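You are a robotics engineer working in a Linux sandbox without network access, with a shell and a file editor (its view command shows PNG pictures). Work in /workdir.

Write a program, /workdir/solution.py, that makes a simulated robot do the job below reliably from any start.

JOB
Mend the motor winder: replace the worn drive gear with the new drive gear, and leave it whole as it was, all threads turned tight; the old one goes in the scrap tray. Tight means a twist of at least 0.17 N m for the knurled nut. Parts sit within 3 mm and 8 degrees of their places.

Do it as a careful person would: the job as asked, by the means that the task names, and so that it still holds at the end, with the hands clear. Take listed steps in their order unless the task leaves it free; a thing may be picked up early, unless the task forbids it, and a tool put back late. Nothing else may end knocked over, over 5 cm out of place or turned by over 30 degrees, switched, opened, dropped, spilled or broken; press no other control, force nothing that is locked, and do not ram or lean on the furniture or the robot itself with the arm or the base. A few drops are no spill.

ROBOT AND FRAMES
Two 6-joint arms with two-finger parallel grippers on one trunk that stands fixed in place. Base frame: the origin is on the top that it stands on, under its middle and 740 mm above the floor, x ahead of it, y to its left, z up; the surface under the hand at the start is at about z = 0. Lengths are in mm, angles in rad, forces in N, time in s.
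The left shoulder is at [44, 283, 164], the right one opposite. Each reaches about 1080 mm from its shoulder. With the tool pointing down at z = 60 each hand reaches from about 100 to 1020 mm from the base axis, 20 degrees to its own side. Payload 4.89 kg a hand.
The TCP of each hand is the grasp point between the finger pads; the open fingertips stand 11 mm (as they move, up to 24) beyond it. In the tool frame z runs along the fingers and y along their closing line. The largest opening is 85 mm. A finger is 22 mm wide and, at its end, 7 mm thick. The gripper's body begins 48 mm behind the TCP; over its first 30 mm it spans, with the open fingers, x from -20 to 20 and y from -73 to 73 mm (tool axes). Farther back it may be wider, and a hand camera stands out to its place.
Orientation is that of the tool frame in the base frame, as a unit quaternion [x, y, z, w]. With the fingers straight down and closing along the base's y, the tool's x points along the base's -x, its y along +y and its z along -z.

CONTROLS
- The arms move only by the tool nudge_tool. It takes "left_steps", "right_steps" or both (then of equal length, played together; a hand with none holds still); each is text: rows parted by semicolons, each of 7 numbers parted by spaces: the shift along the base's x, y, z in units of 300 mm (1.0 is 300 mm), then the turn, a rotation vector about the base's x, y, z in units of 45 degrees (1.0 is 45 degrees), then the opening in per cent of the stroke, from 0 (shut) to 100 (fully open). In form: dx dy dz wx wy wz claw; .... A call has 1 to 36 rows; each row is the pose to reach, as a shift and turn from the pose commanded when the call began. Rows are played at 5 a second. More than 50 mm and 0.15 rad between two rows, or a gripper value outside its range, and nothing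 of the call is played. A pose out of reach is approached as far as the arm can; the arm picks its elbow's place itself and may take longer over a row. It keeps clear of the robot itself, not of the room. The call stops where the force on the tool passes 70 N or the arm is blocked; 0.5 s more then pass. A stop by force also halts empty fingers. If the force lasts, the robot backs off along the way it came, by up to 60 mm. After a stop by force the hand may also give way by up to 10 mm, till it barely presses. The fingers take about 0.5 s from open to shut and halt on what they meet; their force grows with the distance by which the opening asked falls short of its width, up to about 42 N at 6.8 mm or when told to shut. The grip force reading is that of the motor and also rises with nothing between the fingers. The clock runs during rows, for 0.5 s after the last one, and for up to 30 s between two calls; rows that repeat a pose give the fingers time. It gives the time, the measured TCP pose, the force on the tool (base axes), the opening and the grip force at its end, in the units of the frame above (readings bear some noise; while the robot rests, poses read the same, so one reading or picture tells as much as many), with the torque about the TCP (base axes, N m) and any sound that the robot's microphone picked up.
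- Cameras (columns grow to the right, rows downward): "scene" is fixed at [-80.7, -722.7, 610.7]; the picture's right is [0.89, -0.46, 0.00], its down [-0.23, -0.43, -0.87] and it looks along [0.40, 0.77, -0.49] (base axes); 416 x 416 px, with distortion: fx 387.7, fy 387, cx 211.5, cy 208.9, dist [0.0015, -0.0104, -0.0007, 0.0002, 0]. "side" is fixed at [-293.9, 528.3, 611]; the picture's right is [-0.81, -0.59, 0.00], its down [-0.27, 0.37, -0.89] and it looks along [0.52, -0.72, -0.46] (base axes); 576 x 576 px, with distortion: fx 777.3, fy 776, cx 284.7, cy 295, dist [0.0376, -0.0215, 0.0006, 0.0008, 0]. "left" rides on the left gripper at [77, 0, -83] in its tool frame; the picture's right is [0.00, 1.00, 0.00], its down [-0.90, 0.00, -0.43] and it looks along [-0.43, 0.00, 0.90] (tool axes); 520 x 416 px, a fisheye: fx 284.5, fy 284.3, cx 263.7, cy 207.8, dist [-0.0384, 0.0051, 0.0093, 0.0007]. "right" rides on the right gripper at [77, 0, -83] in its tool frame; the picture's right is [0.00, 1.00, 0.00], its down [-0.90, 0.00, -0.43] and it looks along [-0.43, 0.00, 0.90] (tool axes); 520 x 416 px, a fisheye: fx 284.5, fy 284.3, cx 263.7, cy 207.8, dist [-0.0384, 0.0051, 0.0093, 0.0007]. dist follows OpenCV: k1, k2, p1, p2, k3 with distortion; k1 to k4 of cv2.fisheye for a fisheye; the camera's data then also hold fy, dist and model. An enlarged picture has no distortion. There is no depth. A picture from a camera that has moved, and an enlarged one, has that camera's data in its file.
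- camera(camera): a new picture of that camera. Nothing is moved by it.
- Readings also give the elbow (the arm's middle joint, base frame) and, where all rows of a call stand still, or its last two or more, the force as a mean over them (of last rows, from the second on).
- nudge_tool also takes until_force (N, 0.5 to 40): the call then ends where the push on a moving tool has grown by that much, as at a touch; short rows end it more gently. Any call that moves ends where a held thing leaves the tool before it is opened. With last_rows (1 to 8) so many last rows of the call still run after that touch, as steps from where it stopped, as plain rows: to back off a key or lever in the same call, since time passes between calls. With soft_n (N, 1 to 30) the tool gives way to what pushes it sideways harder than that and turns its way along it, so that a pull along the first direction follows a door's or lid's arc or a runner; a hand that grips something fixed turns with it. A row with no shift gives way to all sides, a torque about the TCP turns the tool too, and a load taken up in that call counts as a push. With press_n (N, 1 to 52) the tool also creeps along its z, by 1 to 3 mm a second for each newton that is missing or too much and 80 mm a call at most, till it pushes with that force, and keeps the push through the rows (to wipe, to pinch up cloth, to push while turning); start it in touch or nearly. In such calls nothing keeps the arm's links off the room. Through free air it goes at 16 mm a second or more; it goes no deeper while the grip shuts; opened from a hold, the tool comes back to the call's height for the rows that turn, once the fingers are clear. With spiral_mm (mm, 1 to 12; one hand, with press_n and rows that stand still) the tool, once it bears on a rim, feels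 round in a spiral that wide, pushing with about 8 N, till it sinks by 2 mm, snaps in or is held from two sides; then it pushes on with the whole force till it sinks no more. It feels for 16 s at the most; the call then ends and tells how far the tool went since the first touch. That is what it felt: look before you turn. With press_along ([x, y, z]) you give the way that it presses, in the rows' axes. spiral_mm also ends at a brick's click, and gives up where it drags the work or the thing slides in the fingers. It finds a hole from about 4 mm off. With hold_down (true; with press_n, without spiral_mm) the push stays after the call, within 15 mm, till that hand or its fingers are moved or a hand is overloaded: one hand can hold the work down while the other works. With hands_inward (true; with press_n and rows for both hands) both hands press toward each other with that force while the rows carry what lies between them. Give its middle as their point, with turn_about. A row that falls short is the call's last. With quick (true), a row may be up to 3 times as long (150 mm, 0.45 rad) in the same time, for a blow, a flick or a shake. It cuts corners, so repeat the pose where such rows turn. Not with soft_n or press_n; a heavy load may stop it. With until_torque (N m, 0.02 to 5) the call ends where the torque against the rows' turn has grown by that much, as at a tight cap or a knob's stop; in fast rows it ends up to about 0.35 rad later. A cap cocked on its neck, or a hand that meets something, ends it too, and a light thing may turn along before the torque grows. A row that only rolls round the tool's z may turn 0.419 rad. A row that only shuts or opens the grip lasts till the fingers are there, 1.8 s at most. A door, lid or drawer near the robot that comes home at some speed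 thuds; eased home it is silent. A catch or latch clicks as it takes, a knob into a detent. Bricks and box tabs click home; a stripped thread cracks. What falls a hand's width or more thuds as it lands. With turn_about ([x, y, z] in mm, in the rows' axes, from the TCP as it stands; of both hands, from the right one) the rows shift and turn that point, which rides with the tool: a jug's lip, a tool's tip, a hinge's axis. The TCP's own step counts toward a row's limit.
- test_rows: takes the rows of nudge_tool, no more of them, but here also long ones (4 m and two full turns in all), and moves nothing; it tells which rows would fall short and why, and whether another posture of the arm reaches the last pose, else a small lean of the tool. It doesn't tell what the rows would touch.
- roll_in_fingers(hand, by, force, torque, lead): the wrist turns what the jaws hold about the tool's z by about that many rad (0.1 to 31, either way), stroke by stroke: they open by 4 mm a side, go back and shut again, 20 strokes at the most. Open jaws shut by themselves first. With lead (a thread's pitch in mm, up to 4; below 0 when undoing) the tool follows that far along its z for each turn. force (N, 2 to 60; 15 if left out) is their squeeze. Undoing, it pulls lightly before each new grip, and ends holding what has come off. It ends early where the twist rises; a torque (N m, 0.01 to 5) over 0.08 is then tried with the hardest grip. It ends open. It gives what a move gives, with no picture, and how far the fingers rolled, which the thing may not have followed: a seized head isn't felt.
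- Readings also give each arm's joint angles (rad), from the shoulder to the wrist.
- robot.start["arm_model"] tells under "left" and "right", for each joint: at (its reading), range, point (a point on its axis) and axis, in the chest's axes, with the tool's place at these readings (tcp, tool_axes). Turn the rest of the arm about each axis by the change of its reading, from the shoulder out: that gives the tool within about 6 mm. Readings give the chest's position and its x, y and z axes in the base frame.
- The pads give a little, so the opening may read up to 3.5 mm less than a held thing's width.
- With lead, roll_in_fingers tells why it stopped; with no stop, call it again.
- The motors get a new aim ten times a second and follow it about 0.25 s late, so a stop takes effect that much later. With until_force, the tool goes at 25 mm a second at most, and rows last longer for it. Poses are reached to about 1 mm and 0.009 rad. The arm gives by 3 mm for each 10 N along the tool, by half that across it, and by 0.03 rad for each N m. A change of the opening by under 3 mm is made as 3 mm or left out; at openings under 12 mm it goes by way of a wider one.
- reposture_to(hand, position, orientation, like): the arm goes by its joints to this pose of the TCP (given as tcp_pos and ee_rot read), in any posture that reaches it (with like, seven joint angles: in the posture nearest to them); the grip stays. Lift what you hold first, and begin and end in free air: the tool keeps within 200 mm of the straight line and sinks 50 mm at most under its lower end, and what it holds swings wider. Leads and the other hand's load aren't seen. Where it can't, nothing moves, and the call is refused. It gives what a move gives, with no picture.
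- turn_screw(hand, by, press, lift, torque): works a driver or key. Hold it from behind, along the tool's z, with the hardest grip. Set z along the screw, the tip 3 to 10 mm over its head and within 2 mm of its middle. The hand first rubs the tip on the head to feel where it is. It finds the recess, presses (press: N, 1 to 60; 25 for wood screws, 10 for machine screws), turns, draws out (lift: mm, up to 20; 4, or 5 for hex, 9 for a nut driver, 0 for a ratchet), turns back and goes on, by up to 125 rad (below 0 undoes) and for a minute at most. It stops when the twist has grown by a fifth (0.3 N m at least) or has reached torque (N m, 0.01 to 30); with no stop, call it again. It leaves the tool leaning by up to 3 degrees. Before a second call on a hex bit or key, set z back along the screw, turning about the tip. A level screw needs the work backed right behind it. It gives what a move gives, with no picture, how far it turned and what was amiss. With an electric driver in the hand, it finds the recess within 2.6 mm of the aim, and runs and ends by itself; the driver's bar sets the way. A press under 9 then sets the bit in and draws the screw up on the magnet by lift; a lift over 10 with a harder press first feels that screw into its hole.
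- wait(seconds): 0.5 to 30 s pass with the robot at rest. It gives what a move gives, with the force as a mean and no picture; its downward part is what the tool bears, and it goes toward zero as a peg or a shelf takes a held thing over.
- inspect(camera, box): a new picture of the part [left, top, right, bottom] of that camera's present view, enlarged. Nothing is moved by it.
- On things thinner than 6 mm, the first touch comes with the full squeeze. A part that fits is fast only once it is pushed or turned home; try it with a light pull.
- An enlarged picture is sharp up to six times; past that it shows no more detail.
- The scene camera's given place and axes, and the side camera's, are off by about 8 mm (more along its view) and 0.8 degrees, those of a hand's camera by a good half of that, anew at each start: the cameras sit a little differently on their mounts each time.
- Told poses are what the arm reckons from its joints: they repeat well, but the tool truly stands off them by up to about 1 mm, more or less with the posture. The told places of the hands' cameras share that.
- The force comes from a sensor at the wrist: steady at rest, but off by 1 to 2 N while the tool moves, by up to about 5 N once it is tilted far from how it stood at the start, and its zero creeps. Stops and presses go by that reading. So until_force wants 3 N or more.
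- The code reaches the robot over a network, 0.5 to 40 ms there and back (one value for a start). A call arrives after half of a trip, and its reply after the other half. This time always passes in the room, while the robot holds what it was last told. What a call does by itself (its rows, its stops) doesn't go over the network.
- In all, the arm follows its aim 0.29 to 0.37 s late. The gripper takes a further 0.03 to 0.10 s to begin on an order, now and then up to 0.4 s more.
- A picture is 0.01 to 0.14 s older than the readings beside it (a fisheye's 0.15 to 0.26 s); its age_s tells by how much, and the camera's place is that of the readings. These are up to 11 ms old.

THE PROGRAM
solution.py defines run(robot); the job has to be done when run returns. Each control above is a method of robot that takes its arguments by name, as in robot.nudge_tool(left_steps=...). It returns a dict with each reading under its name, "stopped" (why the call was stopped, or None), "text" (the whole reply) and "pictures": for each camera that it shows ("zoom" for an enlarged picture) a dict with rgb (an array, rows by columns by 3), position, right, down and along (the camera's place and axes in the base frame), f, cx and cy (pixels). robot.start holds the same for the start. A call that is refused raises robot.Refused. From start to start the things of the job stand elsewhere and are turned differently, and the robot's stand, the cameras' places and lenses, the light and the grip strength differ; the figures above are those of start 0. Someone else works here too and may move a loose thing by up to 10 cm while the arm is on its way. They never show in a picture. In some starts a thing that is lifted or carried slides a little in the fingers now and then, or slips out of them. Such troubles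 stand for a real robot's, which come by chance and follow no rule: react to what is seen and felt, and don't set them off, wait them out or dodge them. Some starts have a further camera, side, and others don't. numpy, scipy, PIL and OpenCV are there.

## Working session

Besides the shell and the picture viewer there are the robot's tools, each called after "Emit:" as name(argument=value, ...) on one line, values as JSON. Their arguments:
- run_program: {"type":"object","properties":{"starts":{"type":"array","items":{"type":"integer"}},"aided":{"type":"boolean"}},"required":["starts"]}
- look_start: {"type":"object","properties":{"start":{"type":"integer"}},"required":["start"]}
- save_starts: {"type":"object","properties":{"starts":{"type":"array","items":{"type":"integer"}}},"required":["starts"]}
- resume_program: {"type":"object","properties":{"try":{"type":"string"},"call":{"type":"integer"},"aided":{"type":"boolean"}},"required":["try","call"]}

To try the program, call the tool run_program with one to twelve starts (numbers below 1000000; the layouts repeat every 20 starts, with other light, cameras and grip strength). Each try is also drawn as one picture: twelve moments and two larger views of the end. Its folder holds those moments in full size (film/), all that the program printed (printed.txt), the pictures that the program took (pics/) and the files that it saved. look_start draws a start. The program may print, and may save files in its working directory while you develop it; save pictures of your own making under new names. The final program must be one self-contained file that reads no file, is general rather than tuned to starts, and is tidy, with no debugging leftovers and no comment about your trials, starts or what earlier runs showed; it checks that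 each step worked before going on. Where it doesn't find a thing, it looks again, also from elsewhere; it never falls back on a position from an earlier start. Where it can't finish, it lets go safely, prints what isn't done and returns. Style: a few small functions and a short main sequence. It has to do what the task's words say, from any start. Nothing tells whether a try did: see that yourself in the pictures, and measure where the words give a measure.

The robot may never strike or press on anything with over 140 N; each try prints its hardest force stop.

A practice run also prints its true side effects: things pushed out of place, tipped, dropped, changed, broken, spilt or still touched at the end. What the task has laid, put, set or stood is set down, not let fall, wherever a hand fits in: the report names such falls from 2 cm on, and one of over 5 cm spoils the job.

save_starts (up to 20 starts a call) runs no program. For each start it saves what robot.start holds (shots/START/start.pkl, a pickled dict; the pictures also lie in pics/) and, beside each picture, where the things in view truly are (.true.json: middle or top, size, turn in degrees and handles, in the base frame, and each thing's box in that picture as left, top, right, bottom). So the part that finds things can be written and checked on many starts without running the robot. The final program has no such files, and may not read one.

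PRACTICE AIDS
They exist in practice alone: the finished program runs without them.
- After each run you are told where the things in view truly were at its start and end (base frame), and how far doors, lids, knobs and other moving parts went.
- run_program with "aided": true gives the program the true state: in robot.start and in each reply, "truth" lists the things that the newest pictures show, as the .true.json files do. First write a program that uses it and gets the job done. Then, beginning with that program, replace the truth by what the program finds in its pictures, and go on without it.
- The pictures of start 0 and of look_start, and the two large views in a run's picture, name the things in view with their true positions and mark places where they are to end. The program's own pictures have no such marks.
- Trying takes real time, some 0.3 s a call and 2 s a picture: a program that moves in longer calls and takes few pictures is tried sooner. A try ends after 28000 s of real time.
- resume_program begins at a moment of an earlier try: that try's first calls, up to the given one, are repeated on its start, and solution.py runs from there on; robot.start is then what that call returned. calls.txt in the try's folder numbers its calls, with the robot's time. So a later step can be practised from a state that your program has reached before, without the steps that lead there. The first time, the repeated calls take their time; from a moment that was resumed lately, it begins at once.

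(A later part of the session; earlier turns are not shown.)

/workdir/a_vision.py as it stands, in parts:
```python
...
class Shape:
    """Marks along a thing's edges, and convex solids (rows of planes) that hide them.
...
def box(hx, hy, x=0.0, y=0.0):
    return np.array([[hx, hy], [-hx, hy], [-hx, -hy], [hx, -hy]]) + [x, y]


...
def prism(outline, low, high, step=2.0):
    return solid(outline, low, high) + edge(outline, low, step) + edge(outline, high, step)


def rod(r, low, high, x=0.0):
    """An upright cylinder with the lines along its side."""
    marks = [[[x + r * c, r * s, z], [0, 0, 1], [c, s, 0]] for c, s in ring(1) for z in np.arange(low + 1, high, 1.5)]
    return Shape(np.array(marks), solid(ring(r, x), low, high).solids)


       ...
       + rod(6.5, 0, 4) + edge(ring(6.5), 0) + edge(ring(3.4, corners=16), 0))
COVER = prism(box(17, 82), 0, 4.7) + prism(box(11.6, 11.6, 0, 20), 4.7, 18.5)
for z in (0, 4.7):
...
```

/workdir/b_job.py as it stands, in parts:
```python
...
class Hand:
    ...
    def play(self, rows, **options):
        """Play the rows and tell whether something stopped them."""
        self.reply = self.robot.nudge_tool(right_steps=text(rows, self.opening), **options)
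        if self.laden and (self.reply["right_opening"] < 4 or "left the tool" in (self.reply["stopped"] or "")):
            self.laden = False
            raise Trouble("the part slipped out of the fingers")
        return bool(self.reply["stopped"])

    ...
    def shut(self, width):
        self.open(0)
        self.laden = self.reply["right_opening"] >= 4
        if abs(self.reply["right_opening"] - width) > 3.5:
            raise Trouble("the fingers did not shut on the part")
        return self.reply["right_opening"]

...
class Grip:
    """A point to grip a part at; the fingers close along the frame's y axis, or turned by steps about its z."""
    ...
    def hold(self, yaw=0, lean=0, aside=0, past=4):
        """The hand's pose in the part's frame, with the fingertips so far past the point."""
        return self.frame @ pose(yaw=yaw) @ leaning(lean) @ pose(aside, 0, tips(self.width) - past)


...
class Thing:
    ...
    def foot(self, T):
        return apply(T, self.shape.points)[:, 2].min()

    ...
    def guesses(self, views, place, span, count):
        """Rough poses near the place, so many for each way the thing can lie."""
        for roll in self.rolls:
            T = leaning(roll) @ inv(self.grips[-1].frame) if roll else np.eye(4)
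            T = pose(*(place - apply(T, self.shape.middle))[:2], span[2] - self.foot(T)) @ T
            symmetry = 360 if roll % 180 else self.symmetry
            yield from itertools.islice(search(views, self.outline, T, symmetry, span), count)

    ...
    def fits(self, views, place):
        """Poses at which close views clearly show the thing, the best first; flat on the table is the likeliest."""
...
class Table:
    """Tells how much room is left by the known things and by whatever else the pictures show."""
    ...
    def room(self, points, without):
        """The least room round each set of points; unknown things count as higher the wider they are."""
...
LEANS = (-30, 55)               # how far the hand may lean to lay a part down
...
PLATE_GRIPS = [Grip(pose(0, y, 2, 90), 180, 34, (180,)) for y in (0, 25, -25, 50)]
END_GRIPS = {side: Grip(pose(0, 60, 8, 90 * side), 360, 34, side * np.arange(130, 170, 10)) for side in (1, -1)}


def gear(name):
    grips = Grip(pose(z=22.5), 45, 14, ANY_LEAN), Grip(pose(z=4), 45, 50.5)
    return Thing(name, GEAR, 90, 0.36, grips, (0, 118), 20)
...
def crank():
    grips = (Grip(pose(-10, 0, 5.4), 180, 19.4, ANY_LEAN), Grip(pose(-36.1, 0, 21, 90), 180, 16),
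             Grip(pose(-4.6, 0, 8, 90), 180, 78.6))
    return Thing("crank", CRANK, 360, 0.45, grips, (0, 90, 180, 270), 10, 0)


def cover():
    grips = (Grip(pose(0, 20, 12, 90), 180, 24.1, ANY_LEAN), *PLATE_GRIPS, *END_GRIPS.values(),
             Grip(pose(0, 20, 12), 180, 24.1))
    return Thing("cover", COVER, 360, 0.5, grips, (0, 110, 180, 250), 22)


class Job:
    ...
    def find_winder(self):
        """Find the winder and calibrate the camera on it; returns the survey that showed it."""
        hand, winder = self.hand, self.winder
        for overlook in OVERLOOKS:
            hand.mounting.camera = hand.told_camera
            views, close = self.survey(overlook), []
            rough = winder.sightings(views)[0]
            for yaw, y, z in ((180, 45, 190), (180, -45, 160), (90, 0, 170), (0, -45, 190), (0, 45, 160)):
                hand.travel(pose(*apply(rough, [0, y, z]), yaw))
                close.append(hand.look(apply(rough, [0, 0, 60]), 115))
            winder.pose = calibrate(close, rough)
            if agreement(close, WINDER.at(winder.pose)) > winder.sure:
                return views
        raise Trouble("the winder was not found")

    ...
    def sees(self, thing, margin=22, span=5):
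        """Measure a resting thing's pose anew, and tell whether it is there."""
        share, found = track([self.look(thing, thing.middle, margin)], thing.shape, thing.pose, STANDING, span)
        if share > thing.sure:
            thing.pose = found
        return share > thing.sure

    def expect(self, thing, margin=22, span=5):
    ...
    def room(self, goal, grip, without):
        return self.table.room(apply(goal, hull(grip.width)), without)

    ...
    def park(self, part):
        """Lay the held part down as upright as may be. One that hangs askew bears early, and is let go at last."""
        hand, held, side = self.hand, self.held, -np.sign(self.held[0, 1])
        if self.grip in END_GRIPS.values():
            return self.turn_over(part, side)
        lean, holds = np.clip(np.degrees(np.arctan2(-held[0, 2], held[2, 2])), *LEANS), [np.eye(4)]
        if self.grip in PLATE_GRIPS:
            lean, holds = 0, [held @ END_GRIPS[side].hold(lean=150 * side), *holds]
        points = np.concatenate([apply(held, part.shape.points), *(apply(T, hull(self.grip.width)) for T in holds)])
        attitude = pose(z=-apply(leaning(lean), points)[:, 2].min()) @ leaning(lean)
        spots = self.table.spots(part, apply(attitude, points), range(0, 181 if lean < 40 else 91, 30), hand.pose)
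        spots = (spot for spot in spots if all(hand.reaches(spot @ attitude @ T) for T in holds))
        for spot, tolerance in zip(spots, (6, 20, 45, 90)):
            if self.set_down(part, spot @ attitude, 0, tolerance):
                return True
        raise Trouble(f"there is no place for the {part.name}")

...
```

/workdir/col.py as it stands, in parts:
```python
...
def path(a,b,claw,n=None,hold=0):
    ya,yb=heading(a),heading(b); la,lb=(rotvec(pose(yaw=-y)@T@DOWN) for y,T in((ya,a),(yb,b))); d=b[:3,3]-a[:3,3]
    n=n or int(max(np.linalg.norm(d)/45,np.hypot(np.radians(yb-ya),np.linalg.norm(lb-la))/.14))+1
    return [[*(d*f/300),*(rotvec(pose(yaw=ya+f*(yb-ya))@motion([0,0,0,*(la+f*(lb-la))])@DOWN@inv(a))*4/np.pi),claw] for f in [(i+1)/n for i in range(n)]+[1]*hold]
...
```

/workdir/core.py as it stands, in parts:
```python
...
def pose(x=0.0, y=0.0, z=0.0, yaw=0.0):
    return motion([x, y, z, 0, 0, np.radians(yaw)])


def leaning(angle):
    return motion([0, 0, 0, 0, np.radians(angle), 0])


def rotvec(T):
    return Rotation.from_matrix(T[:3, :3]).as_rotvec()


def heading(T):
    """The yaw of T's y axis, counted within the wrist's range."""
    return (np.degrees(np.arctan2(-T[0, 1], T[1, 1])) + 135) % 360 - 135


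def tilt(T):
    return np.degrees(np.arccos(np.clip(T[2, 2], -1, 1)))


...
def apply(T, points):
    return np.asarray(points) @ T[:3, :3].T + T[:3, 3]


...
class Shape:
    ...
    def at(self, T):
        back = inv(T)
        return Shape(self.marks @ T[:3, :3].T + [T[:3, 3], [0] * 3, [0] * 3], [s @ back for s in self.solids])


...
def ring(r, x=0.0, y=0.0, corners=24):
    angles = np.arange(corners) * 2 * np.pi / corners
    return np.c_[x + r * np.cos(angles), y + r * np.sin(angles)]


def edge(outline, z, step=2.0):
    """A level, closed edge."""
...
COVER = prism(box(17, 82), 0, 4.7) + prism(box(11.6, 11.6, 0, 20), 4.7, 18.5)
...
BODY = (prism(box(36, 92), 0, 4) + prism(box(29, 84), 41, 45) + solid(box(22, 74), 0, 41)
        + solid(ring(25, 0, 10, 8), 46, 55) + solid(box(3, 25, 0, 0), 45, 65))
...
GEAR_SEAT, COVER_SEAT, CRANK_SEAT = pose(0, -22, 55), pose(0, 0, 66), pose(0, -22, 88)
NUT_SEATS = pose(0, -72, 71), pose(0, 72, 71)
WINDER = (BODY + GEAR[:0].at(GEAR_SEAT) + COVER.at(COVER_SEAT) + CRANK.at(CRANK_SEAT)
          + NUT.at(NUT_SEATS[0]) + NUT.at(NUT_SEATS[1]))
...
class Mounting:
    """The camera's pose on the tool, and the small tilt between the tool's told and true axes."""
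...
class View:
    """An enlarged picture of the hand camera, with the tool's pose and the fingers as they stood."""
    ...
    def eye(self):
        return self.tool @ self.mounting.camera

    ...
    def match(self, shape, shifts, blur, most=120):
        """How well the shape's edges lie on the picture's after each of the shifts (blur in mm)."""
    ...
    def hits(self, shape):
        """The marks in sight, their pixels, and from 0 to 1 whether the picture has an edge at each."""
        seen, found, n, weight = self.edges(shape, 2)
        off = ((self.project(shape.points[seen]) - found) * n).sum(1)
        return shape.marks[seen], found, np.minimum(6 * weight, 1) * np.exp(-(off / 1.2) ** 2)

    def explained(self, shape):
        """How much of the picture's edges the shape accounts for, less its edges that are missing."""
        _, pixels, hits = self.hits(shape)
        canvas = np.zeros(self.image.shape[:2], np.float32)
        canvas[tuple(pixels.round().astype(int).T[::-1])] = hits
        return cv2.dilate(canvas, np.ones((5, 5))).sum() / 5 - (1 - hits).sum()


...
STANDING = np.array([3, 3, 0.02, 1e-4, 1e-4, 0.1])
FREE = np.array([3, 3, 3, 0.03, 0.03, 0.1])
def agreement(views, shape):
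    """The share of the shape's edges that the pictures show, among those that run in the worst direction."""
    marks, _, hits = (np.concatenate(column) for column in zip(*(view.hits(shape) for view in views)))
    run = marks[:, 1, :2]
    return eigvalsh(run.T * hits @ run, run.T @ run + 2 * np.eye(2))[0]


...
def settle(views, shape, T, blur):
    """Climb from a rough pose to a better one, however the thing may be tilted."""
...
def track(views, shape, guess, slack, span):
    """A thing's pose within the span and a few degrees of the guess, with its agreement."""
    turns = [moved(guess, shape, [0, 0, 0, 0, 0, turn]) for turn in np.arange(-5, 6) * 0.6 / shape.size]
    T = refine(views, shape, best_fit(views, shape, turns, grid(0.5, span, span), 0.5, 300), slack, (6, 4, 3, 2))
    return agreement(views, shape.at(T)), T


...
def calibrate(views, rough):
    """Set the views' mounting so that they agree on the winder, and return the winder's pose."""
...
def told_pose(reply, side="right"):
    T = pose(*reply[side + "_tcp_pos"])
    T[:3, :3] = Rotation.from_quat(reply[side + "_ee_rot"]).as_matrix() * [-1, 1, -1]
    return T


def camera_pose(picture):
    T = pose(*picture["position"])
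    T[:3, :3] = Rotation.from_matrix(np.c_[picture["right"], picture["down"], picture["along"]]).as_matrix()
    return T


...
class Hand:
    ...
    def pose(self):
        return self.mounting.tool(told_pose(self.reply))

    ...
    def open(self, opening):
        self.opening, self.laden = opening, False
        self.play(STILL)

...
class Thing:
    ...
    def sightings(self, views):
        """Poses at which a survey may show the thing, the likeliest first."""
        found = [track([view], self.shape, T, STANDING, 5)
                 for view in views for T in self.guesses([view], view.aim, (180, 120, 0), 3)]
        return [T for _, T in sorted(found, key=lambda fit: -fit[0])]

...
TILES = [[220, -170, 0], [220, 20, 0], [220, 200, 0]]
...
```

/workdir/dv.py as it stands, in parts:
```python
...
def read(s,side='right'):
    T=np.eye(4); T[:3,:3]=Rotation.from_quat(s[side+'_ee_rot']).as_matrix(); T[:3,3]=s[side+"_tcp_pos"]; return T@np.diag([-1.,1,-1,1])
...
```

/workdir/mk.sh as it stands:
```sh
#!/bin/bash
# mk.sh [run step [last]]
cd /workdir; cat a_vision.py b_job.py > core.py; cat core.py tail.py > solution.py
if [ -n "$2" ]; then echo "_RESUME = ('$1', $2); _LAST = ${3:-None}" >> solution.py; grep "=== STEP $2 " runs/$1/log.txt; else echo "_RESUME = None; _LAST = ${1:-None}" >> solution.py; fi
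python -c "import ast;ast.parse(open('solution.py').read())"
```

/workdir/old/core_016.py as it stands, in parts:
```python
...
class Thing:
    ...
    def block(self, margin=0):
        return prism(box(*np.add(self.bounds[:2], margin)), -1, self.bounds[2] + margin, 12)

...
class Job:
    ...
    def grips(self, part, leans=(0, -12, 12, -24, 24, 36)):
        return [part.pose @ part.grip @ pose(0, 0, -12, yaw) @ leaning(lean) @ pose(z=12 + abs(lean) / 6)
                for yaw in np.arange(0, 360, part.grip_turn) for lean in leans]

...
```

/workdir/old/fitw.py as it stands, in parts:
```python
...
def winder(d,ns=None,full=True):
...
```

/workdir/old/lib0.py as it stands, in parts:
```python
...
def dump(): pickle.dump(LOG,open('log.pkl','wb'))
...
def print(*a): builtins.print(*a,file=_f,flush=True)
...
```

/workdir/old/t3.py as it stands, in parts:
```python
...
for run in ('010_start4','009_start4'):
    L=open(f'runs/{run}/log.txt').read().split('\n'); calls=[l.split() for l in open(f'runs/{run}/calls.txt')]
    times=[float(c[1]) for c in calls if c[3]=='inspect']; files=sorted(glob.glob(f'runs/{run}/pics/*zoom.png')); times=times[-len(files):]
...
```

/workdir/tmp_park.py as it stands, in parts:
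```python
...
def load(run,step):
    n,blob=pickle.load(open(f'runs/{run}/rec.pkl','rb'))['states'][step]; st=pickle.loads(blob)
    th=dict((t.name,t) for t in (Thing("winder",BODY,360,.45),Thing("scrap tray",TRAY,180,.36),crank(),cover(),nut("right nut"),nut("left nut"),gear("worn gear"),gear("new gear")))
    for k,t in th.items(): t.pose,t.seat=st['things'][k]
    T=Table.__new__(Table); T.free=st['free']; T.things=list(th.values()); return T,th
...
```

View /workdir/tmp_316.png

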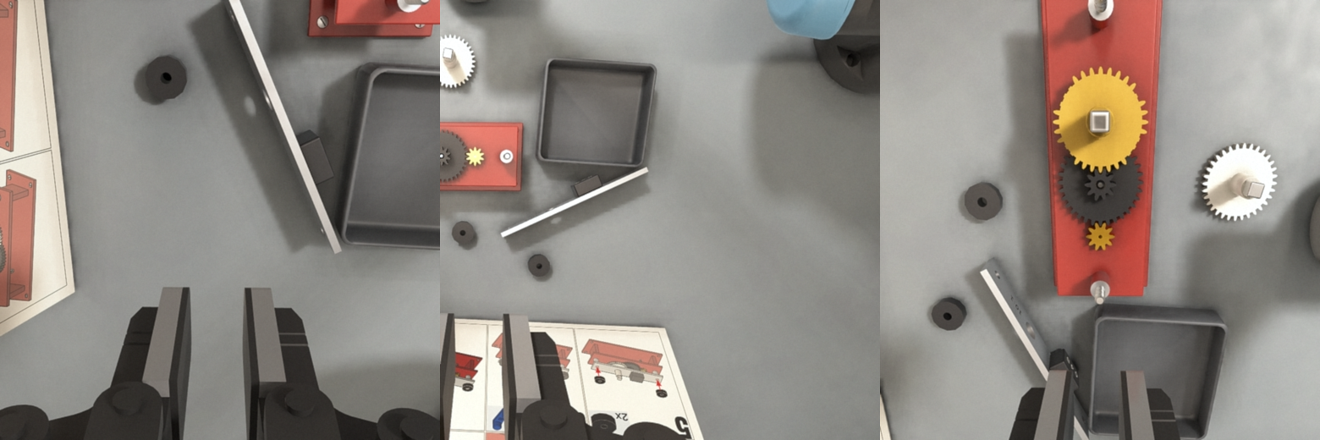

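```bash
cd /workdir && cat > offl.py <<'EOF'
import sys,glob,json,pickle,os,time
from PIL import Image
from core import *
def told_cam(s):
    p=f'shots/{s}/start.pkl'
    if not os.path.exists(p): p=f'shots/{s%20}/start.pkl'
    st=pickle.load(open(p,'rb')); return inv(told_pose(st))@camera_pose(st['pictures']['right'])
def load(run,idx,aims,opening=85,mounting=None):
    s=int(run.split('start')[1]); tc=told_cam(s); mounting=mounting or Mounting(tc,np.eye(4))
    fs=sorted(glob.glob(f'runs/{run}/pics/*_zoom.png')); out=[]
    for i,aim in zip(idx,aims):
        f=fs[i] if isinstance(i,int) else f'runs/{run}/pics/{i}_zoom.png'
        p=json.load(open(f[:-4]+'.json')); p['rgb']=np.array(Image.open(f).convert('RGB'))
        out.append(View(p,np.array(aim,float),camera_pose(p)@inv(tc),opening,mounting))
    return out,mounting,tc
EOF
cat > t_flip.py <<'EOF'
from offl import *
for run in sys.argv[1:]:
    sv,m,tc=load(run,range(3),TILES); w=Thing("winder",WINDER,360,.45)
    rough=w.sightings(sv)[0]; close,_,_=load(run,range(3,8),[[0,0,0]]*5,85,m); out=[]
    t=time.time()
    for yaw in (0,180):
        m.camera=tc; m.tilt=np.eye(4); T=calibrate(close,rough@pose(yaw=yaw))
        ex=lambda T: sum(v.explained(WINDER.at(T)) for v in close)
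        out.append('h%.0f agr %.2f ex %.0f (turned: %.2f %.0f)'%(heading(T),agreement(close,WINDER.at(T)),ex(T),agreement(close,WINDER.at(T@pose(yaw=180))),ex(T@pose(yaw=180))))
    print(run,' | '.join(out),'%.1fs'%(time.time()-t),flush=True)
EOF
export OMP_NUM_THREADS=1; (python3 t_flip.py $(ls runs | grep ^037_) > tmp_a.txt &  python3 t_flip.py $(ls runs | grep ^036_) > tmp_b.txt; wait); cat tmp_a.txt tmp_b.txt
```

```text
037_start301 h-0 agr 0.73 ex 10457 (turned: 0.50 6393) | h180 agr 0.50 ex 6350 (turned: 0.73 10421) 8.9s
037_start303 h-0 agr 0.72 ex 10415 (turned: 0.49 6596) | h180 agr 0.49 ex 6634 (turned: 0.72 10289) 7.8s
037_start304 h0 agr 0.71 ex 10174 (turned: 0.48 6154) | h180 agr 0.48 ex 6207 (turned: 0.72 10027) 5.5s
037_start308 h0 agr 0.73 ex 10461 (turned: 0.48 6385) | h180 agr 0.48 ex 6391 (turned: 0.73 10404) 8.9s
037_start313 h0 agr 0.68 ex 9829 (turned: 0.47 5984) | h180 agr 0.47 ex 5951 (turned: 0.68 9612) 7.0s
037_start316 h0 agr 0.72 ex 10188 (turned: 0.48 6234) | h180 agr 0.48 ex 6238 (turned: 0.72 10076) 5.1s
037_start317 h-0 agr 0.71 ex 9922 (turned: 0.46 5997) | h180 agr 0.46 ex 6003 (turned: 0.70 9876) 5.5s
037_start318 h180 agr 0.49 ex 5808 (turned: 0.71 9343) | h-0 agr 0.71 ex 9378 (turned: 0.49 5797) 6.1s
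037_start319 h-0 agr 0.71 ex 10117 (turned: 0.46 6063) | h180 agr 0.46 ex 6056 (turned: 0.71 10012) 6.4s
037_start332 h-0 agr 0.75 ex 11023 (turned: 0.49 6757) | h180 agr 0.49 ex 6760 (turned: 0.75 10894) 6.7s
037_start334 h-0 agr 0.74 ex 9804 (turned: 0.50 6197) | h180 agr 0.50 ex 6255 (turned: 0.75 9739) 7.9s
037_start347 h-0 agr 0.71 ex 9978 (turned: 0.46 6106) | h180 agr 0.46 ex 6188 (turned: 0.71 9946) 7.8s
036_start300 h-0 agr 0.75 ex 11089 (turned: 0.50 7070) | h180 agr 0.50 ex 7103 (turned: 0.74 10935) 9.8s
036_start302 h-0 agr 0.77 ex 11869 (turned: 0.50 7396) | h180 agr 0.49 ex 7429 (turned: 0.77 11761) 6.2s
036_start305 h0 agr 0.71 ex 9966 (turned: 0.48 6174) | h180 agr 0.48 ex 6236 (turned: 0.71 9861) 5.5s
036_start306 h0 agr 0.69 ex 8934 (turned: 0.47 5272) | h180 agr 0.47 ex 5249 (turned: 0.69 8875) 6.3s
036_start307 h0 agr 0.72 ex 10251 (turned: 0.46 6256) | h180 agr 0.46 ex 6278 (turned: 0.72 10180) 7.9s
036_start309 h-0 agr 0.69 ex 9555 (turned: 0.46 5895) | h180 agr 0.46 ex 5869 (turned: 0.70 9360) 8.0s
036_start310 h-0 agr 0.76 ex 10777 (turned: 0.49 6666) | h180 agr 0.49 ex 6742 (turned: 0.76 10712) 5.8s
036_start311 h0 agr 0.72 ex 10399 (turned: 0.48 6345) | h180 agr 0.48 ex 6379 (turned: 0.73 10284) 6.3s
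036_start312 h-0 agr 0.72 ex 10177 (turned: 0.47 6106) | h180 agr 0.47 ex 6145 (turned: 0.72 10051) 6.2s
036_start314 h-0 agr 0.74 ex 11089 (turned: 0.49 6768) | h180 agr 0.49 ex 6876 (turned: 0.75 10958) 7.4s
036_start315 h0 agr 0.69 ex 9525 (turned: 0.46 5675) | h180 agr 0.46 ex 5717 (turned: 0.69 9481) 8.3s
036_start327 h-0 agr 0.70 ex 10480 (turned: 0.47 6348) | h180 agr 0.47 ex 6416 (turned: 0.71 10360) 7.1s
```

```bash
cd /workdir && python3 - <<'EOF'
s=open('b_job.py').read()
old='''            winder.pose = calibrate(close, rough)
            if agreement(close, WINDER.at(winder.pose)) > winder.sure:
                return views
'''
new='''            for end in (0, 180):        # from afar, its two ends look alike
                hand.mounting.camera = hand.told_camera
                winder.pose = calibrate(close, rough @ pose(yaw=end))
                share, turned = (agreement(close, WINDER.at(winder.pose @ pose(yaw=yaw))) for yaw in (0, 180))
                if share > max(turned, winder.sure):
                    return views
'''
assert old in s; s=s.replace(old,new)
open('b_job.py','w').write(s)
EOF
./mk.sh; cat > t_edge.py <<'EOF'
from offl import *
run='037_start316'
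sv,m,tc=load(run,range(3),TILES); w=Thing("winder",WINDER,360,.45)
close,_,_=load(run,range(3,8),[[0,0,0]]*5,85,m); w.pose=calibrate(close,w.sightings(sv)[0]); w.shape=BODY
pickle.dump((m,w.pose),open('tmp_m316.pkl','wb'))
def d(c,T): return '%s tilt %.0f'%(apply(T,c.shape.middle).round(0),tilt(T))
for rolls in ((0,110,180,250),(0,90,110,180,250,270)):
    c=cover(); c.rolls=rolls; t=time.time()
    for names,aims in ((('283','285','287','289'),[*TILES,[280,160,0]]),(('343','345','347','349'),[*np.add(TILES,[40,-150,0]),[280,160,0]])):
        V,_,_=load(run,names,aims,14,m)
        print(rolls,[d(c,T) for T in c.sightings(V)[:5]],'%.0fs'%(time.time()-t))
    for names in (('272','275','279'),('333','336','339')):
        V,_,_=load(run,names,[[0,0,0]]*3,14,m); t=time.time()
        F=c.fits(V,np.array([243,102,17.])); print('  fits',[d(c,T)+' %.2f'%agreement(V,c.shape.at(T)) for T in F[:3]],'%.0fs'%(time.time()-t))
        if F and names[0]=='272': pickle.dump(F[0],open('tmp_T316.pkl','wb'))
EOF
python3 t_edge.py
```

```text
(0, 110, 180, 250) ['[373. -67.  14.] tilt 110', '[372. -87.  14.] tilt 110', '[372. -86.  14.] tilt 110', '[372. -98.  14.] tilt 110', '[ 372. -108.   14.] tilt 110'] 47s
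(0, 110, 180, 250) ['[ 360. -360.   14.] tilt 110', '[ 360. -364.   14.] tilt 110', '[384. 113.  14.] tilt 110', '[384. 120.  14.] tilt 110', '[384. 103.  14.] tilt 110'] 92s
  fits [] 35s
  fits [] 40s
(0, 90, 110, 180, 250, 270) ['[373. -67.  14.] tilt 110', '[372. -87.  14.] tilt 110', '[372. -86.  14.] tilt 110', '[372. -98.  14.] tilt 110', '[ 372. -108.   14.] tilt 110'] 65s
(0, 90, 110, 180, 250, 270) ['[ 360. -360.   14.] tilt 110', '[ 360. -364.   14.] tilt 110', '[384. 113.  14.] tilt 110', '[384. 120.  14.] tilt 110', '[384. 103.  14.] tilt 110'] 123s
  fits [] 48s
  fits [] 50s
```

```bash
cd /workdir && cat > t_edge2.py <<'EOF'
from offl import *
run='037_start316'; m,W=pickle.load(open('tmp_m316.pkl','rb'))
c=cover()
def d(T): return '%s tilt %.0f foot %.1f'%(apply(T,c.shape.middle).round(0),tilt(T),c.foot(T))
V,_,_=load(run,('272','275','279'),[[0,0,0]]*3,14,m)
res=[]
for roll in (90,270):
  for yaw in (25,205):
    T=pose(yaw=yaw)@leaning(roll); T=pose(*(np.array([243,102,17])-apply(T,c.shape.middle)))@T
    for b in (3.5,1.6,.9): T=settle(V,COVER,T,b)
    q,T=track(V,COVER,T,FREE,1); e=sum(v.explained(COVER.at(T)) for v in V); print(roll,yaw,d(T),'%.2f %.0f'%(q,e),'need',400+11*COVER.size); res.append((e,T))
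T=max(res,key=lambda r:r[0])[1]; pickle.dump(T,open('tmp_T316.pkl','wb'))
ims=[]
for v in V:
    im=v.image.clip(0,255).astype(np.uint8).copy(); _,px,h=v.hits(COVER.at(T))
    for p,k in zip(px,h): cv2.circle(im,tuple(p.round().astype(int)),1,(0,255,0) if k>.5 else (255,0,0),-1)
    ims.append(im)
Image.fromarray(np.hstack(ims)).save('tmp_316.png')
SV,_,_=load(run,('285','287','289'),[[0,0,0]]*3,14,m)
for v in SV:
    q,T2=track([v],COVER,T,STANDING,5); print('survey %.2f'%q,'match',v.match(COVER.at(T2),np.zeros((1,3)),3.5,80),'expl %.0f'%v.explained(COVER.at(T2)))
c.rolls=(0,90,110,180,250,270)
for g in c.guesses(V,np.array([243,102,17.]),(32,32,40),2): print(d(g), round(heading(g)))
EOF
python3 t_edge2.py
```

```text
90 25 [256. 107.  19.] tilt 85 foot 0.6 0.14 1911 need 1319.0103372650385
90 205 [243. 101.  18.] tilt 95 foot 0.5 0.12 1875 need 1319.0103372650385
270 25 [243. 101.  17.] tilt 95 foot 0.4 0.15 2033 need 1319.0103372650385
270 205 [256. 107.  19.] tilt 85 foot 0.5 0.12 1842 need 1319.0103372650385
survey 0.04 match [0.9405358] expl 329
survey 0.04 match [0.93991923] expl 292
survey 0.04 match [0.9413926] expl 338
[260. 112.  14.] tilt 0 foot 5.0 26
[260. 112.  14.] tilt 0 foot 5.0 204
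[243. 102.  22.] tilt 90 foot 5.0 206
[257. 109.  22.] tilt 90 foot 5.0 26
[243. 106.  19.] tilt 110 foot 5.0 206
[254. 106.  19.] tilt 110 foot 5.0 24
[260. 112.  14.] tilt 180 foot 5.0 204
[260. 112.  14.] tilt 180 foot 5.0 24
[243. 106.  19.] tilt 110 foot 5.0 26
[253. 106.  26.] tilt 110 foot 12.0 206
[257. 106.  22.] tilt 90 foot 5.0 206
[243. 102.  22.] tilt 90 foot 5.0 26
```

View /workdir/tmp_316.png

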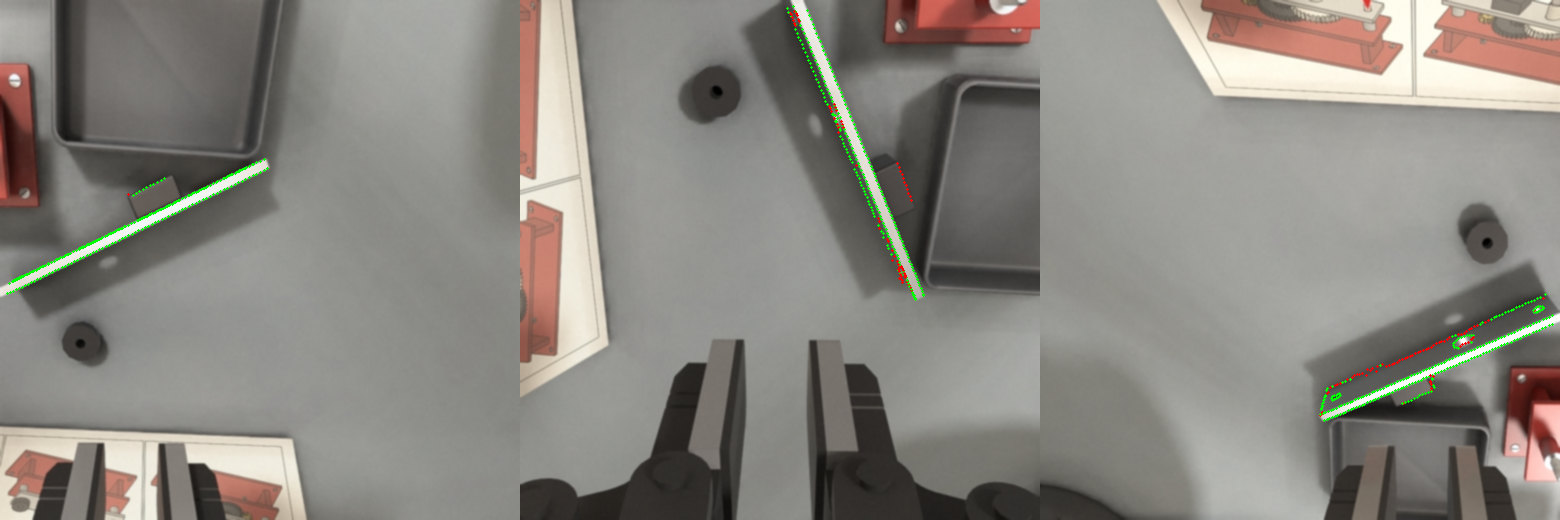

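```bash
cd /workdir && cp a_vision.py old/a_vision_v3.py && python3 - <<'EOF'
s=open('a_vision.py').read()
old='''def rod(r, low, high, x=0.0):'''
new='''def block(outline, low, high):
    """A prism with its upright edges, which show when it lies on its side."""
    marks = [[[x, y, z], [0, 0, 1], [0] * 3] for x, y in outline for z in np.arange(low + 0.8, high - 0.5)]
    return prism(outline, low, high) + Shape(np.array(marks), [])


def rod(r, low, high, x=0.0):'''
s=s.replace(old,new)
old="COVER = prism(box(17, 82), 0, 4.7) + prism(box(11.6, 11.6, 0, 20), 4.7, 18.5)"
assert old in s
s=s.replace(old,"COVER = block(box(17, 82), 0, 4.7) + block(box(11.6, 11.6, 0, 20), 4.7, 18.5)")
open('a_vision.py','w').write(s)
EOF
./mk.sh; export OMP_NUM_THREADS=1; cat >> t_edge2.py <<'EOF'
print('single', [round(track([v],COVER,T,STANDING,5)[0],2) for v in V+load(run,('329','333','336','339'),[[0,0,0]]*4,14,m)[0]])
EOF
python3 t_edge2.py | grep -v "^\[" & sed -i 's/for rolls in ((0,110,180,250),(0,90,110,180,250,270))/for rolls in ((0,110,180,250),)/' t_edge.py; python3 t_edge.py; wait
```

```text
90 25 [256. 107.  19.] tilt 85 foot 0.6 0.15 1850 need 1321.1802212379507
90 205 [243. 101.  18.] tilt 95 foot 0.8 0.22 1848 need 1321.1802212379507
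270 25 [242. 101.  18.] tilt 90 foot 0.8 0.56 1842 need 1321.1802212379507
270 205 [256. 107.  19.] tilt 85 foot 0.5 0.15 1776 need 1321.1802212379507
survey 0.25 match [0.755249] expl 227
survey 0.24 match [0.75618225] expl 204
survey 0.25 match [0.757053] expl 240
single [np.float64(0.19), np.float64(0.11), np.float64(0.14), np.float64(0.64), np.float64(0.31), np.float64(0.36), np.float64(0.09)]
(0, 110, 180, 250) ['[247. 104.  14.] tilt 110', '[247. 105.  14.] tilt 110', '[247. 104.  14.] tilt 110', '[ 397. -113.    9.] tilt 180', '[263. 113.   9.] tilt 180'] 41s
(0, 110, 180, 250) ['[246. 105.  14.] tilt 110', '[247. 105.  14.] tilt 110', '[247. 104.  14.] tilt 110', '[403.  46.   9.] tilt 180', '[ 382. -377.    9.] tilt 180'] 75s
  fits ['[242. 101.  18.] tilt 90 0.56', '[247. 104.  14.] tilt 110 0.40'] 26s
  fits [] 26s
```

```bash
cd /workdir && grep -h "FOUND cover" runs/*/log.txt | awk '{print $(NF-2)}' | sort -n | uniq -c | tr '\n' ';'; echo; grep -l -E "FOUND cover.*tilt (9|10|11)[0-9] " runs/*/log.txt; cat > t_reg.py <<'EOF'
from offl import *
import core
OLD=prism(box(17,82),0,4.7)+prism(box(11.6,11.6,0,20),4.7,18.5)
for z in (0,4.7): OLD+=edge(ring(7.5,0,-22),z)+edge(ring(3.6,0,72,16),z)+edge(ring(3.6,0,-72,16),z)
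for run in sys.argv[1:]:
    R=pickle.load(open(f'runs/{run}/rec.pkl','rb')); m=Mounting(*R['mounting']); fs=sorted(glob.glob(f'runs/{run}/pics/*_zoom.png')); out=[]
    for f in R['fits']:
        if f['shape']!='COVER': continue
        i,v=[(i,v) for i,v in enumerate(R['views']) if v['n']==f['n']][0]
        p=json.load(open(fs[i][:-4]+'.json')); p['rgb']=np.array(Image.open(fs[i]).convert('RGB'))
        V=View(p,v['point'],v['told'],v['opening'],m); a=(FREE,6) if 'sits' in f['who'] else (STANDING,5)
        (q0,T0),(q1,T1)=(track([V],S,f['guess'],*a) for S in (OLD,COVER)); D=inv(T0)@T1
        out.append('%.2f/%.2f d%.2f'%(q0,q1,norm(D[:3,3])+70*norm(rotvec(D))))
    print(run[-3:],' '.join(out))
EOF
export OMP_NUM_THREADS=1; python3 t_reg.py $(ls runs | grep ^035_)
```

```text
     23 0;      1 1;      1 7;      6 9;      9 166;      5 167;     42 171;     10 174;      1 180;
223 0.76/0.76 d0.00 0.72/0.72 d0.01 0.87/0.87 d0.00 0.88/0.88 d0.00 0.86/0.86 d0.01 0.77/0.77 d0.17 0.72/0.72 d0.01
224 0.76/0.76 d0.01 0.72/0.72 d0.00 0.87/0.87 d0.00 0.87/0.86 d0.00 0.81/0.81 d0.02 0.73/0.73 d0.06 0.73/0.72 d0.01
225 0.75/0.75 d0.02 0.67/0.67 d0.01 0.84/0.83 d0.01 0.84/0.84 d0.01 0.82/0.82 d0.01 0.75/0.75 d0.05 0.69/0.69 d0.01
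226 0.74/0.74 d0.00 0.73/0.73 d0.01 0.82/0.82 d0.00 0.83/0.83 d0.00 0.71/0.71 d0.01 0.78/0.79 d0.03 0.73/0.73 d0.00
228 0.75/0.75 d0.01 0.71/0.71 d0.01 0.88/0.88 d0.00 0.89/0.89 d0.00 0.86/0.86 d0.01 0.81/0.81 d0.05 0.73/0.73 d0.00
232 0.78/0.78 d0.01 0.75/0.75 d0.01 0.85/0.85 d0.00 0.85/0.85 d0.00 0.77/0.77 d0.01 0.81/0.81 d0.06 0.71/0.71 d0.01
234 0.71/0.71 d0.01 0.67/0.66 d0.01 0.86/0.86 d0.00 0.87/0.87 d0.00 0.83/0.83 d0.01 0.74/0.74 d0.09 0.69/0.69 d0.00
236 0.74/0.75 d0.02 0.67/0.67 d0.03 0.85/0.85 d0.01 0.85/0.85 d0.00 0.78/0.78 d0.03 0.72/0.72 d0.05 0.70/0.71 d0.03
241 0.72/0.72 d0.01 0.71/0.71 d0.02 0.86/0.86 d0.00 0.82/0.82 d0.02 0.86/0.86 d0.00 0.82/0.82 d0.02 0.79/0.79 d0.00 0.81/0.81 d0.00 0.78/0.78 d0.00 0.86/0.86 d0.01 0.82/0.82 d0.02 0.74/0.74 d0.06 0.68/0.68 d0.02
247 0.77/0.77 d0.01 0.64/0.64 d0.02 0.86/0.87 d0.00 0.87/0.87 d0.00 0.80/0.80 d0.01 0.78/0.78 d0.07 0.72/0.72 d0.01
267 0.75/0.76 d0.00 0.71/0.71 d0.01 0.79/0.79 d0.01 0.83/0.83 d0.00 0.75/0.75 d0.00 0.75/0.75 d0.05 0.71/0.72 d0.00
287 0.75/0.75 d0.00 0.73/0.73 d0.01 0.88/0.88 d0.00 0.89/0.89 d0.00 0.83/0.83 d0.00 0.77/0.77 d0.02 0.74/0.74 d0.01
```

```bash
cd /workdir && python3 - <<'EOF'
s=open('b_job.py').read()
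def rep(a,b):
    global s
    assert s.count(a)==1,a; s=s.replace(a,b)
rep('''for side in (1, -1)}
''','''for side in (1, -1)}
# One that stands on its side, with no room round its raised block, is moved by its upper edge.
EDGE_GRIPS = [Grip(pose(9 * side, y, 2.4) @ leaning(-90 * side) @ pose(yaw=90), 180, 4.7, (180,))
              for side in (1, -1) for y in (-8, -35, 48)]
''')
rep("*PLATE_GRIPS, *END_GRIPS.values(),\n","*PLATE_GRIPS, *END_GRIPS.values(), *EDGE_GRIPS,\n")
rep('''        lean, holds = np.clip(np.degrees(np.arctan2(-held[0, 2], held[2, 2])), *LEANS), [np.eye(4)]
        if self.grip in PLATE_GRIPS:
            lean, holds = 0, [held @ END_GRIPS[side].hold(lean=150 * side), *holds]
''','''        lean, holds = np.clip(np.degrees(np.arctan2(-held[0, 2], held[2, 2])), *LEANS), [np.eye(4)]
        if self.grip in PLATE_GRIPS:
            lean, holds = 0, [held @ END_GRIPS[side].hold(lean=150 * side), *holds]
        elif self.grip in EDGE_GRIPS:
            lean = 0
''')
rep('''        if share > thing.sure:
            thing.pose = found
        return share > thing.sure
''','''        edge_on = thing is self.cover and abs(found[2, 2]) < 0.5
        there = share > thing.sure / (4 if edge_on else 1)
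        if there:
            thing.pose = found
        return there
''')
rep('(self.reply["right_opening"] < 4 or','(self.reply["right_opening"] < 3 or')
rep('self.reply["right_opening"] >= 4','self.reply["right_opening"] >= 3')
open('b_job.py','w').write(s)
EOF
./mk.sh; cat > t_state.py <<'EOF'
from offl import *
run='037_start316'; m,W=pickle.load(open('tmp_m316.pkl','rb'))
sv,_,tc=load(run,range(3),TILES,85,m)
st=pickle.load(open('shots/316/start.pkl','rb'))
class R: start=st
job=Job(R); job.winder.pose=W; job.winder.shape=BODY
parts=[job.worn,job.cover,job.crank,*job.nuts]
for p,s in zip(parts,(GEAR_SEAT,COVER_SEAT,CRANK_SEAT,*NUT_SEATS)): p.pose,p.seat=W@s,W@s
job.new.seat=job.worn.seat
for t in (job.tray,job.new): t.pose=next(T for T in t.sightings(sv) if tilt(T)<5); print(t.name,t.pose[:3,3].round(),heading(t.pose))
job.table=Table(sv,[job.winder,job.tray,job.new,*parts])
job.crank.pose=pose(294.6,-181); job.nuts[0].pose=pose(284,-12); job.nuts[1].pose=pose(321,74)
c=job.cover; c.pose=pickle.load(open('tmp_T316.pkl','rb'))
def show():
    O=[]
    for goal,grip,lean in c.holds():
        own=100*bool(lean)+abs(lean)+3*abs(lean-np.clip(lean,*LEANS))+300*(lean==180)+1.5*tilt(goal); room=job.room(goal,grip,[c])
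        O.append((round(own+abs(heading(goal)-80)+15*max(12-room,0)+1000*(room<1)),c.grips.index(grip),int(lean),round(heading(goal)),round(room,1)))
    print(tilt(c.pose).round(),sorted(O)[:6])
show()
V,_,_=load(run,('272','275','279'),[[0,0,0]]*3,14,m); c.pose=c.fits(V,np.array([243,102,17.]))[0]; show()
T=c.pose
for roll in (110,250):
    A=leaning(roll); c.pose=pose(310,-60,-c.foot(A),0)@A; job.nuts[0].pose=pose(284,300); show()
job.nuts[0].pose=pose(284,-12); c.pose=pose(280,160,100,20)
things={t.name:(t.pose,t.seat) for t in job.table.things}
blob=pickle.dumps(dict(things=things,held=None,free=job.table.free,hand=dict(opening=14,lens=st['pictures']['right'],told_camera=tc),mounting=(m.camera,m.tilt)))
calls=[l.split() for l in open(f'runs/{run}/calls.txt') if l[0].isdigit()]
n=[int(c[0]) for c in calls if c[3]=='inspect'][24]-1; print('resume at',n)
os.makedirs('runs/x316',exist_ok=True); pickle.dump(dict(states={4:(n,blob)}),open('runs/x316/rec.pkl','wb')); open('runs/x316/log.txt','w').write('=== STEP 4 \n')
EOF
OMP_NUM_THREADS=1 python3 t_state.py
```

```text
scrap tray [159. 123.  -0.] 86.70912097883024
new gear [107. -25.   0.] 0.612252023567379
90.0 [(1075, 8, 180, 115, np.float64(6.4)), (1150, 7, 180, 115, np.float64(1.4)), (1184, 8, 180, -65, np.float64(6.4)), (1259, 7, 180, -65, np.float64(1.4)), (1498, 13, 60, 25, np.float64(-2.9)), (1525, 13, 70, 25, np.float64(-3.0))]
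90.0 [(1075, 8, 180, 115, np.float64(6.4)), (1150, 7, 180, 115, np.float64(1.4)), (1184, 8, 180, -65, np.float64(6.4)), (1259, 7, 180, -65, np.float64(1.4)), (1498, 13, 60, 25, np.float64(-2.9)), (1525, 13, 70, 25, np.float64(-3.0))]
110.0 [(505, 13, -100, 0, np.float64(31.0)), (560, 13, -90, 0, np.float64(6.7)), (2262, 13, 100, 180, np.float64(-42.2)), (2319, 12, 180, 90, np.float64(-9.6)), (2343, 13, -80, 0, np.float64(-47.2)), (2395, 10, 180, 90, np.float64(-14.6))]
110.0 [(500, 13, -90, 180, np.float64(12.1)), (525, 13, -100, 180, np.float64(25.5)), (1088, 9, 180, 90, np.float64(5.8)), (1248, 9, 180, -90, np.float64(5.8)), (1612, 13, 80, 0, np.float64(-3.5)), (1641, 13, 90, 0, np.float64(-3.8))]
resume at 236
```

```bash
cd /workdir && ./mk.sh x316 4 8 && tail -1 solution.py
```

```text
=== STEP 4 
_RESUME = ('x316', 4); _LAST = 8
```

Emit:
resume_program(try="037_start316", call=236)

```text
start 316: the program ran to its end; ended at 1251 s after 352 calls; force stops 0; side effects: none; picture: runs/039_start316/film.png
truly, at the start (base frame, mm): double gear middle [202.0, -30.0, 56.0], turned -90.0 degrees; new drive gear middle [107.0, -25.0, 22.0], turned 79.0 degrees; winder cover middle [202.0, -40.0, 76.0], turned -90.0 degrees; winder crank middle [197.0, -62.0, 104.0], turned 180.0 degrees; knurled nut middle [202.0, 32.0, 77.0], turned -90.0 degrees; knurled nut middle [202.0, -112.0, 77.0], turned -90.0 degrees; worn drive gear middle [202.0, -62.0, 77.0], turned -90.0 degrees; scrap tray top [160.0, 123.0, 4.0], turned -93.0 degrees; winder leaflet middle [485.0, 13.0, 133.0], turned -92.0 degrees; clamp bar middle [407.0, -365.0, 16.0], turned 0.0 degrees; clamp bar middle [357.0, -365.0, 16.0], turned 0.0 degrees; wing rib middle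 [242.0, -328.0, 18.0], turned -90.0 degrees; root rib middle [242.0, -355.0, 18.0], turned -90.0 degrees; wing rib middle [242.0, -382.0, 18.0], turned -90.0 degrees
truly, at the end (base frame, mm): double gear middle [202.0, -30.0, 56.0], turned -90.0 degrees; new drive gear middle [202.0, -62.0, 77.0], turned 0.0 degrees; winder cover middle [284.0, 194.0, 15.0], turned -89.0 degrees; winder crank middle [290.0, -181.0, 16.0], turned -180.0 degrees; knurled nut middle [321.0, 74.0, 7.0], turned 171.0 degrees; knurled nut middle [284.0, -12.0, 7.0], turned 68.0 degrees; worn drive gear middle [159.0, 123.0, 26.0], turned -90.0 degrees; scrap tray top [159.0, 123.0, 4.0], turned -93.0 degrees; winding hook middle [202.0, 2.0, 38.0], turned to 0.0 degrees (shut 0.0, open 360.0); scrap tray middle [159.0, 123.0, 15.0], turned -93.0 degrees; winder leaflet middle [485.0, 13.0, 133.0], turned -92.0 degrees
truly, parts that move: winding hook turns from 0 (shut) to 360 (open) degrees: 0 at the start, 0 to 0 on the way, 0 at the end
Trying again: the cover is not where it should be.
Trying again: the fingers did not shut on the part.
Trying again: the fingers did not shut on the part.
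Trying again: the fingers did not shut on the part.
Trying again: the fingers did not shut on the part.
Trying again: the fingers did not shut on the part.
Trying again: the fingers did not shut on the part.
Trying again: the fingers did not shut on the part.
step 7 call 588 <run_path>.Trouble: the cover could not be brought to its place
```

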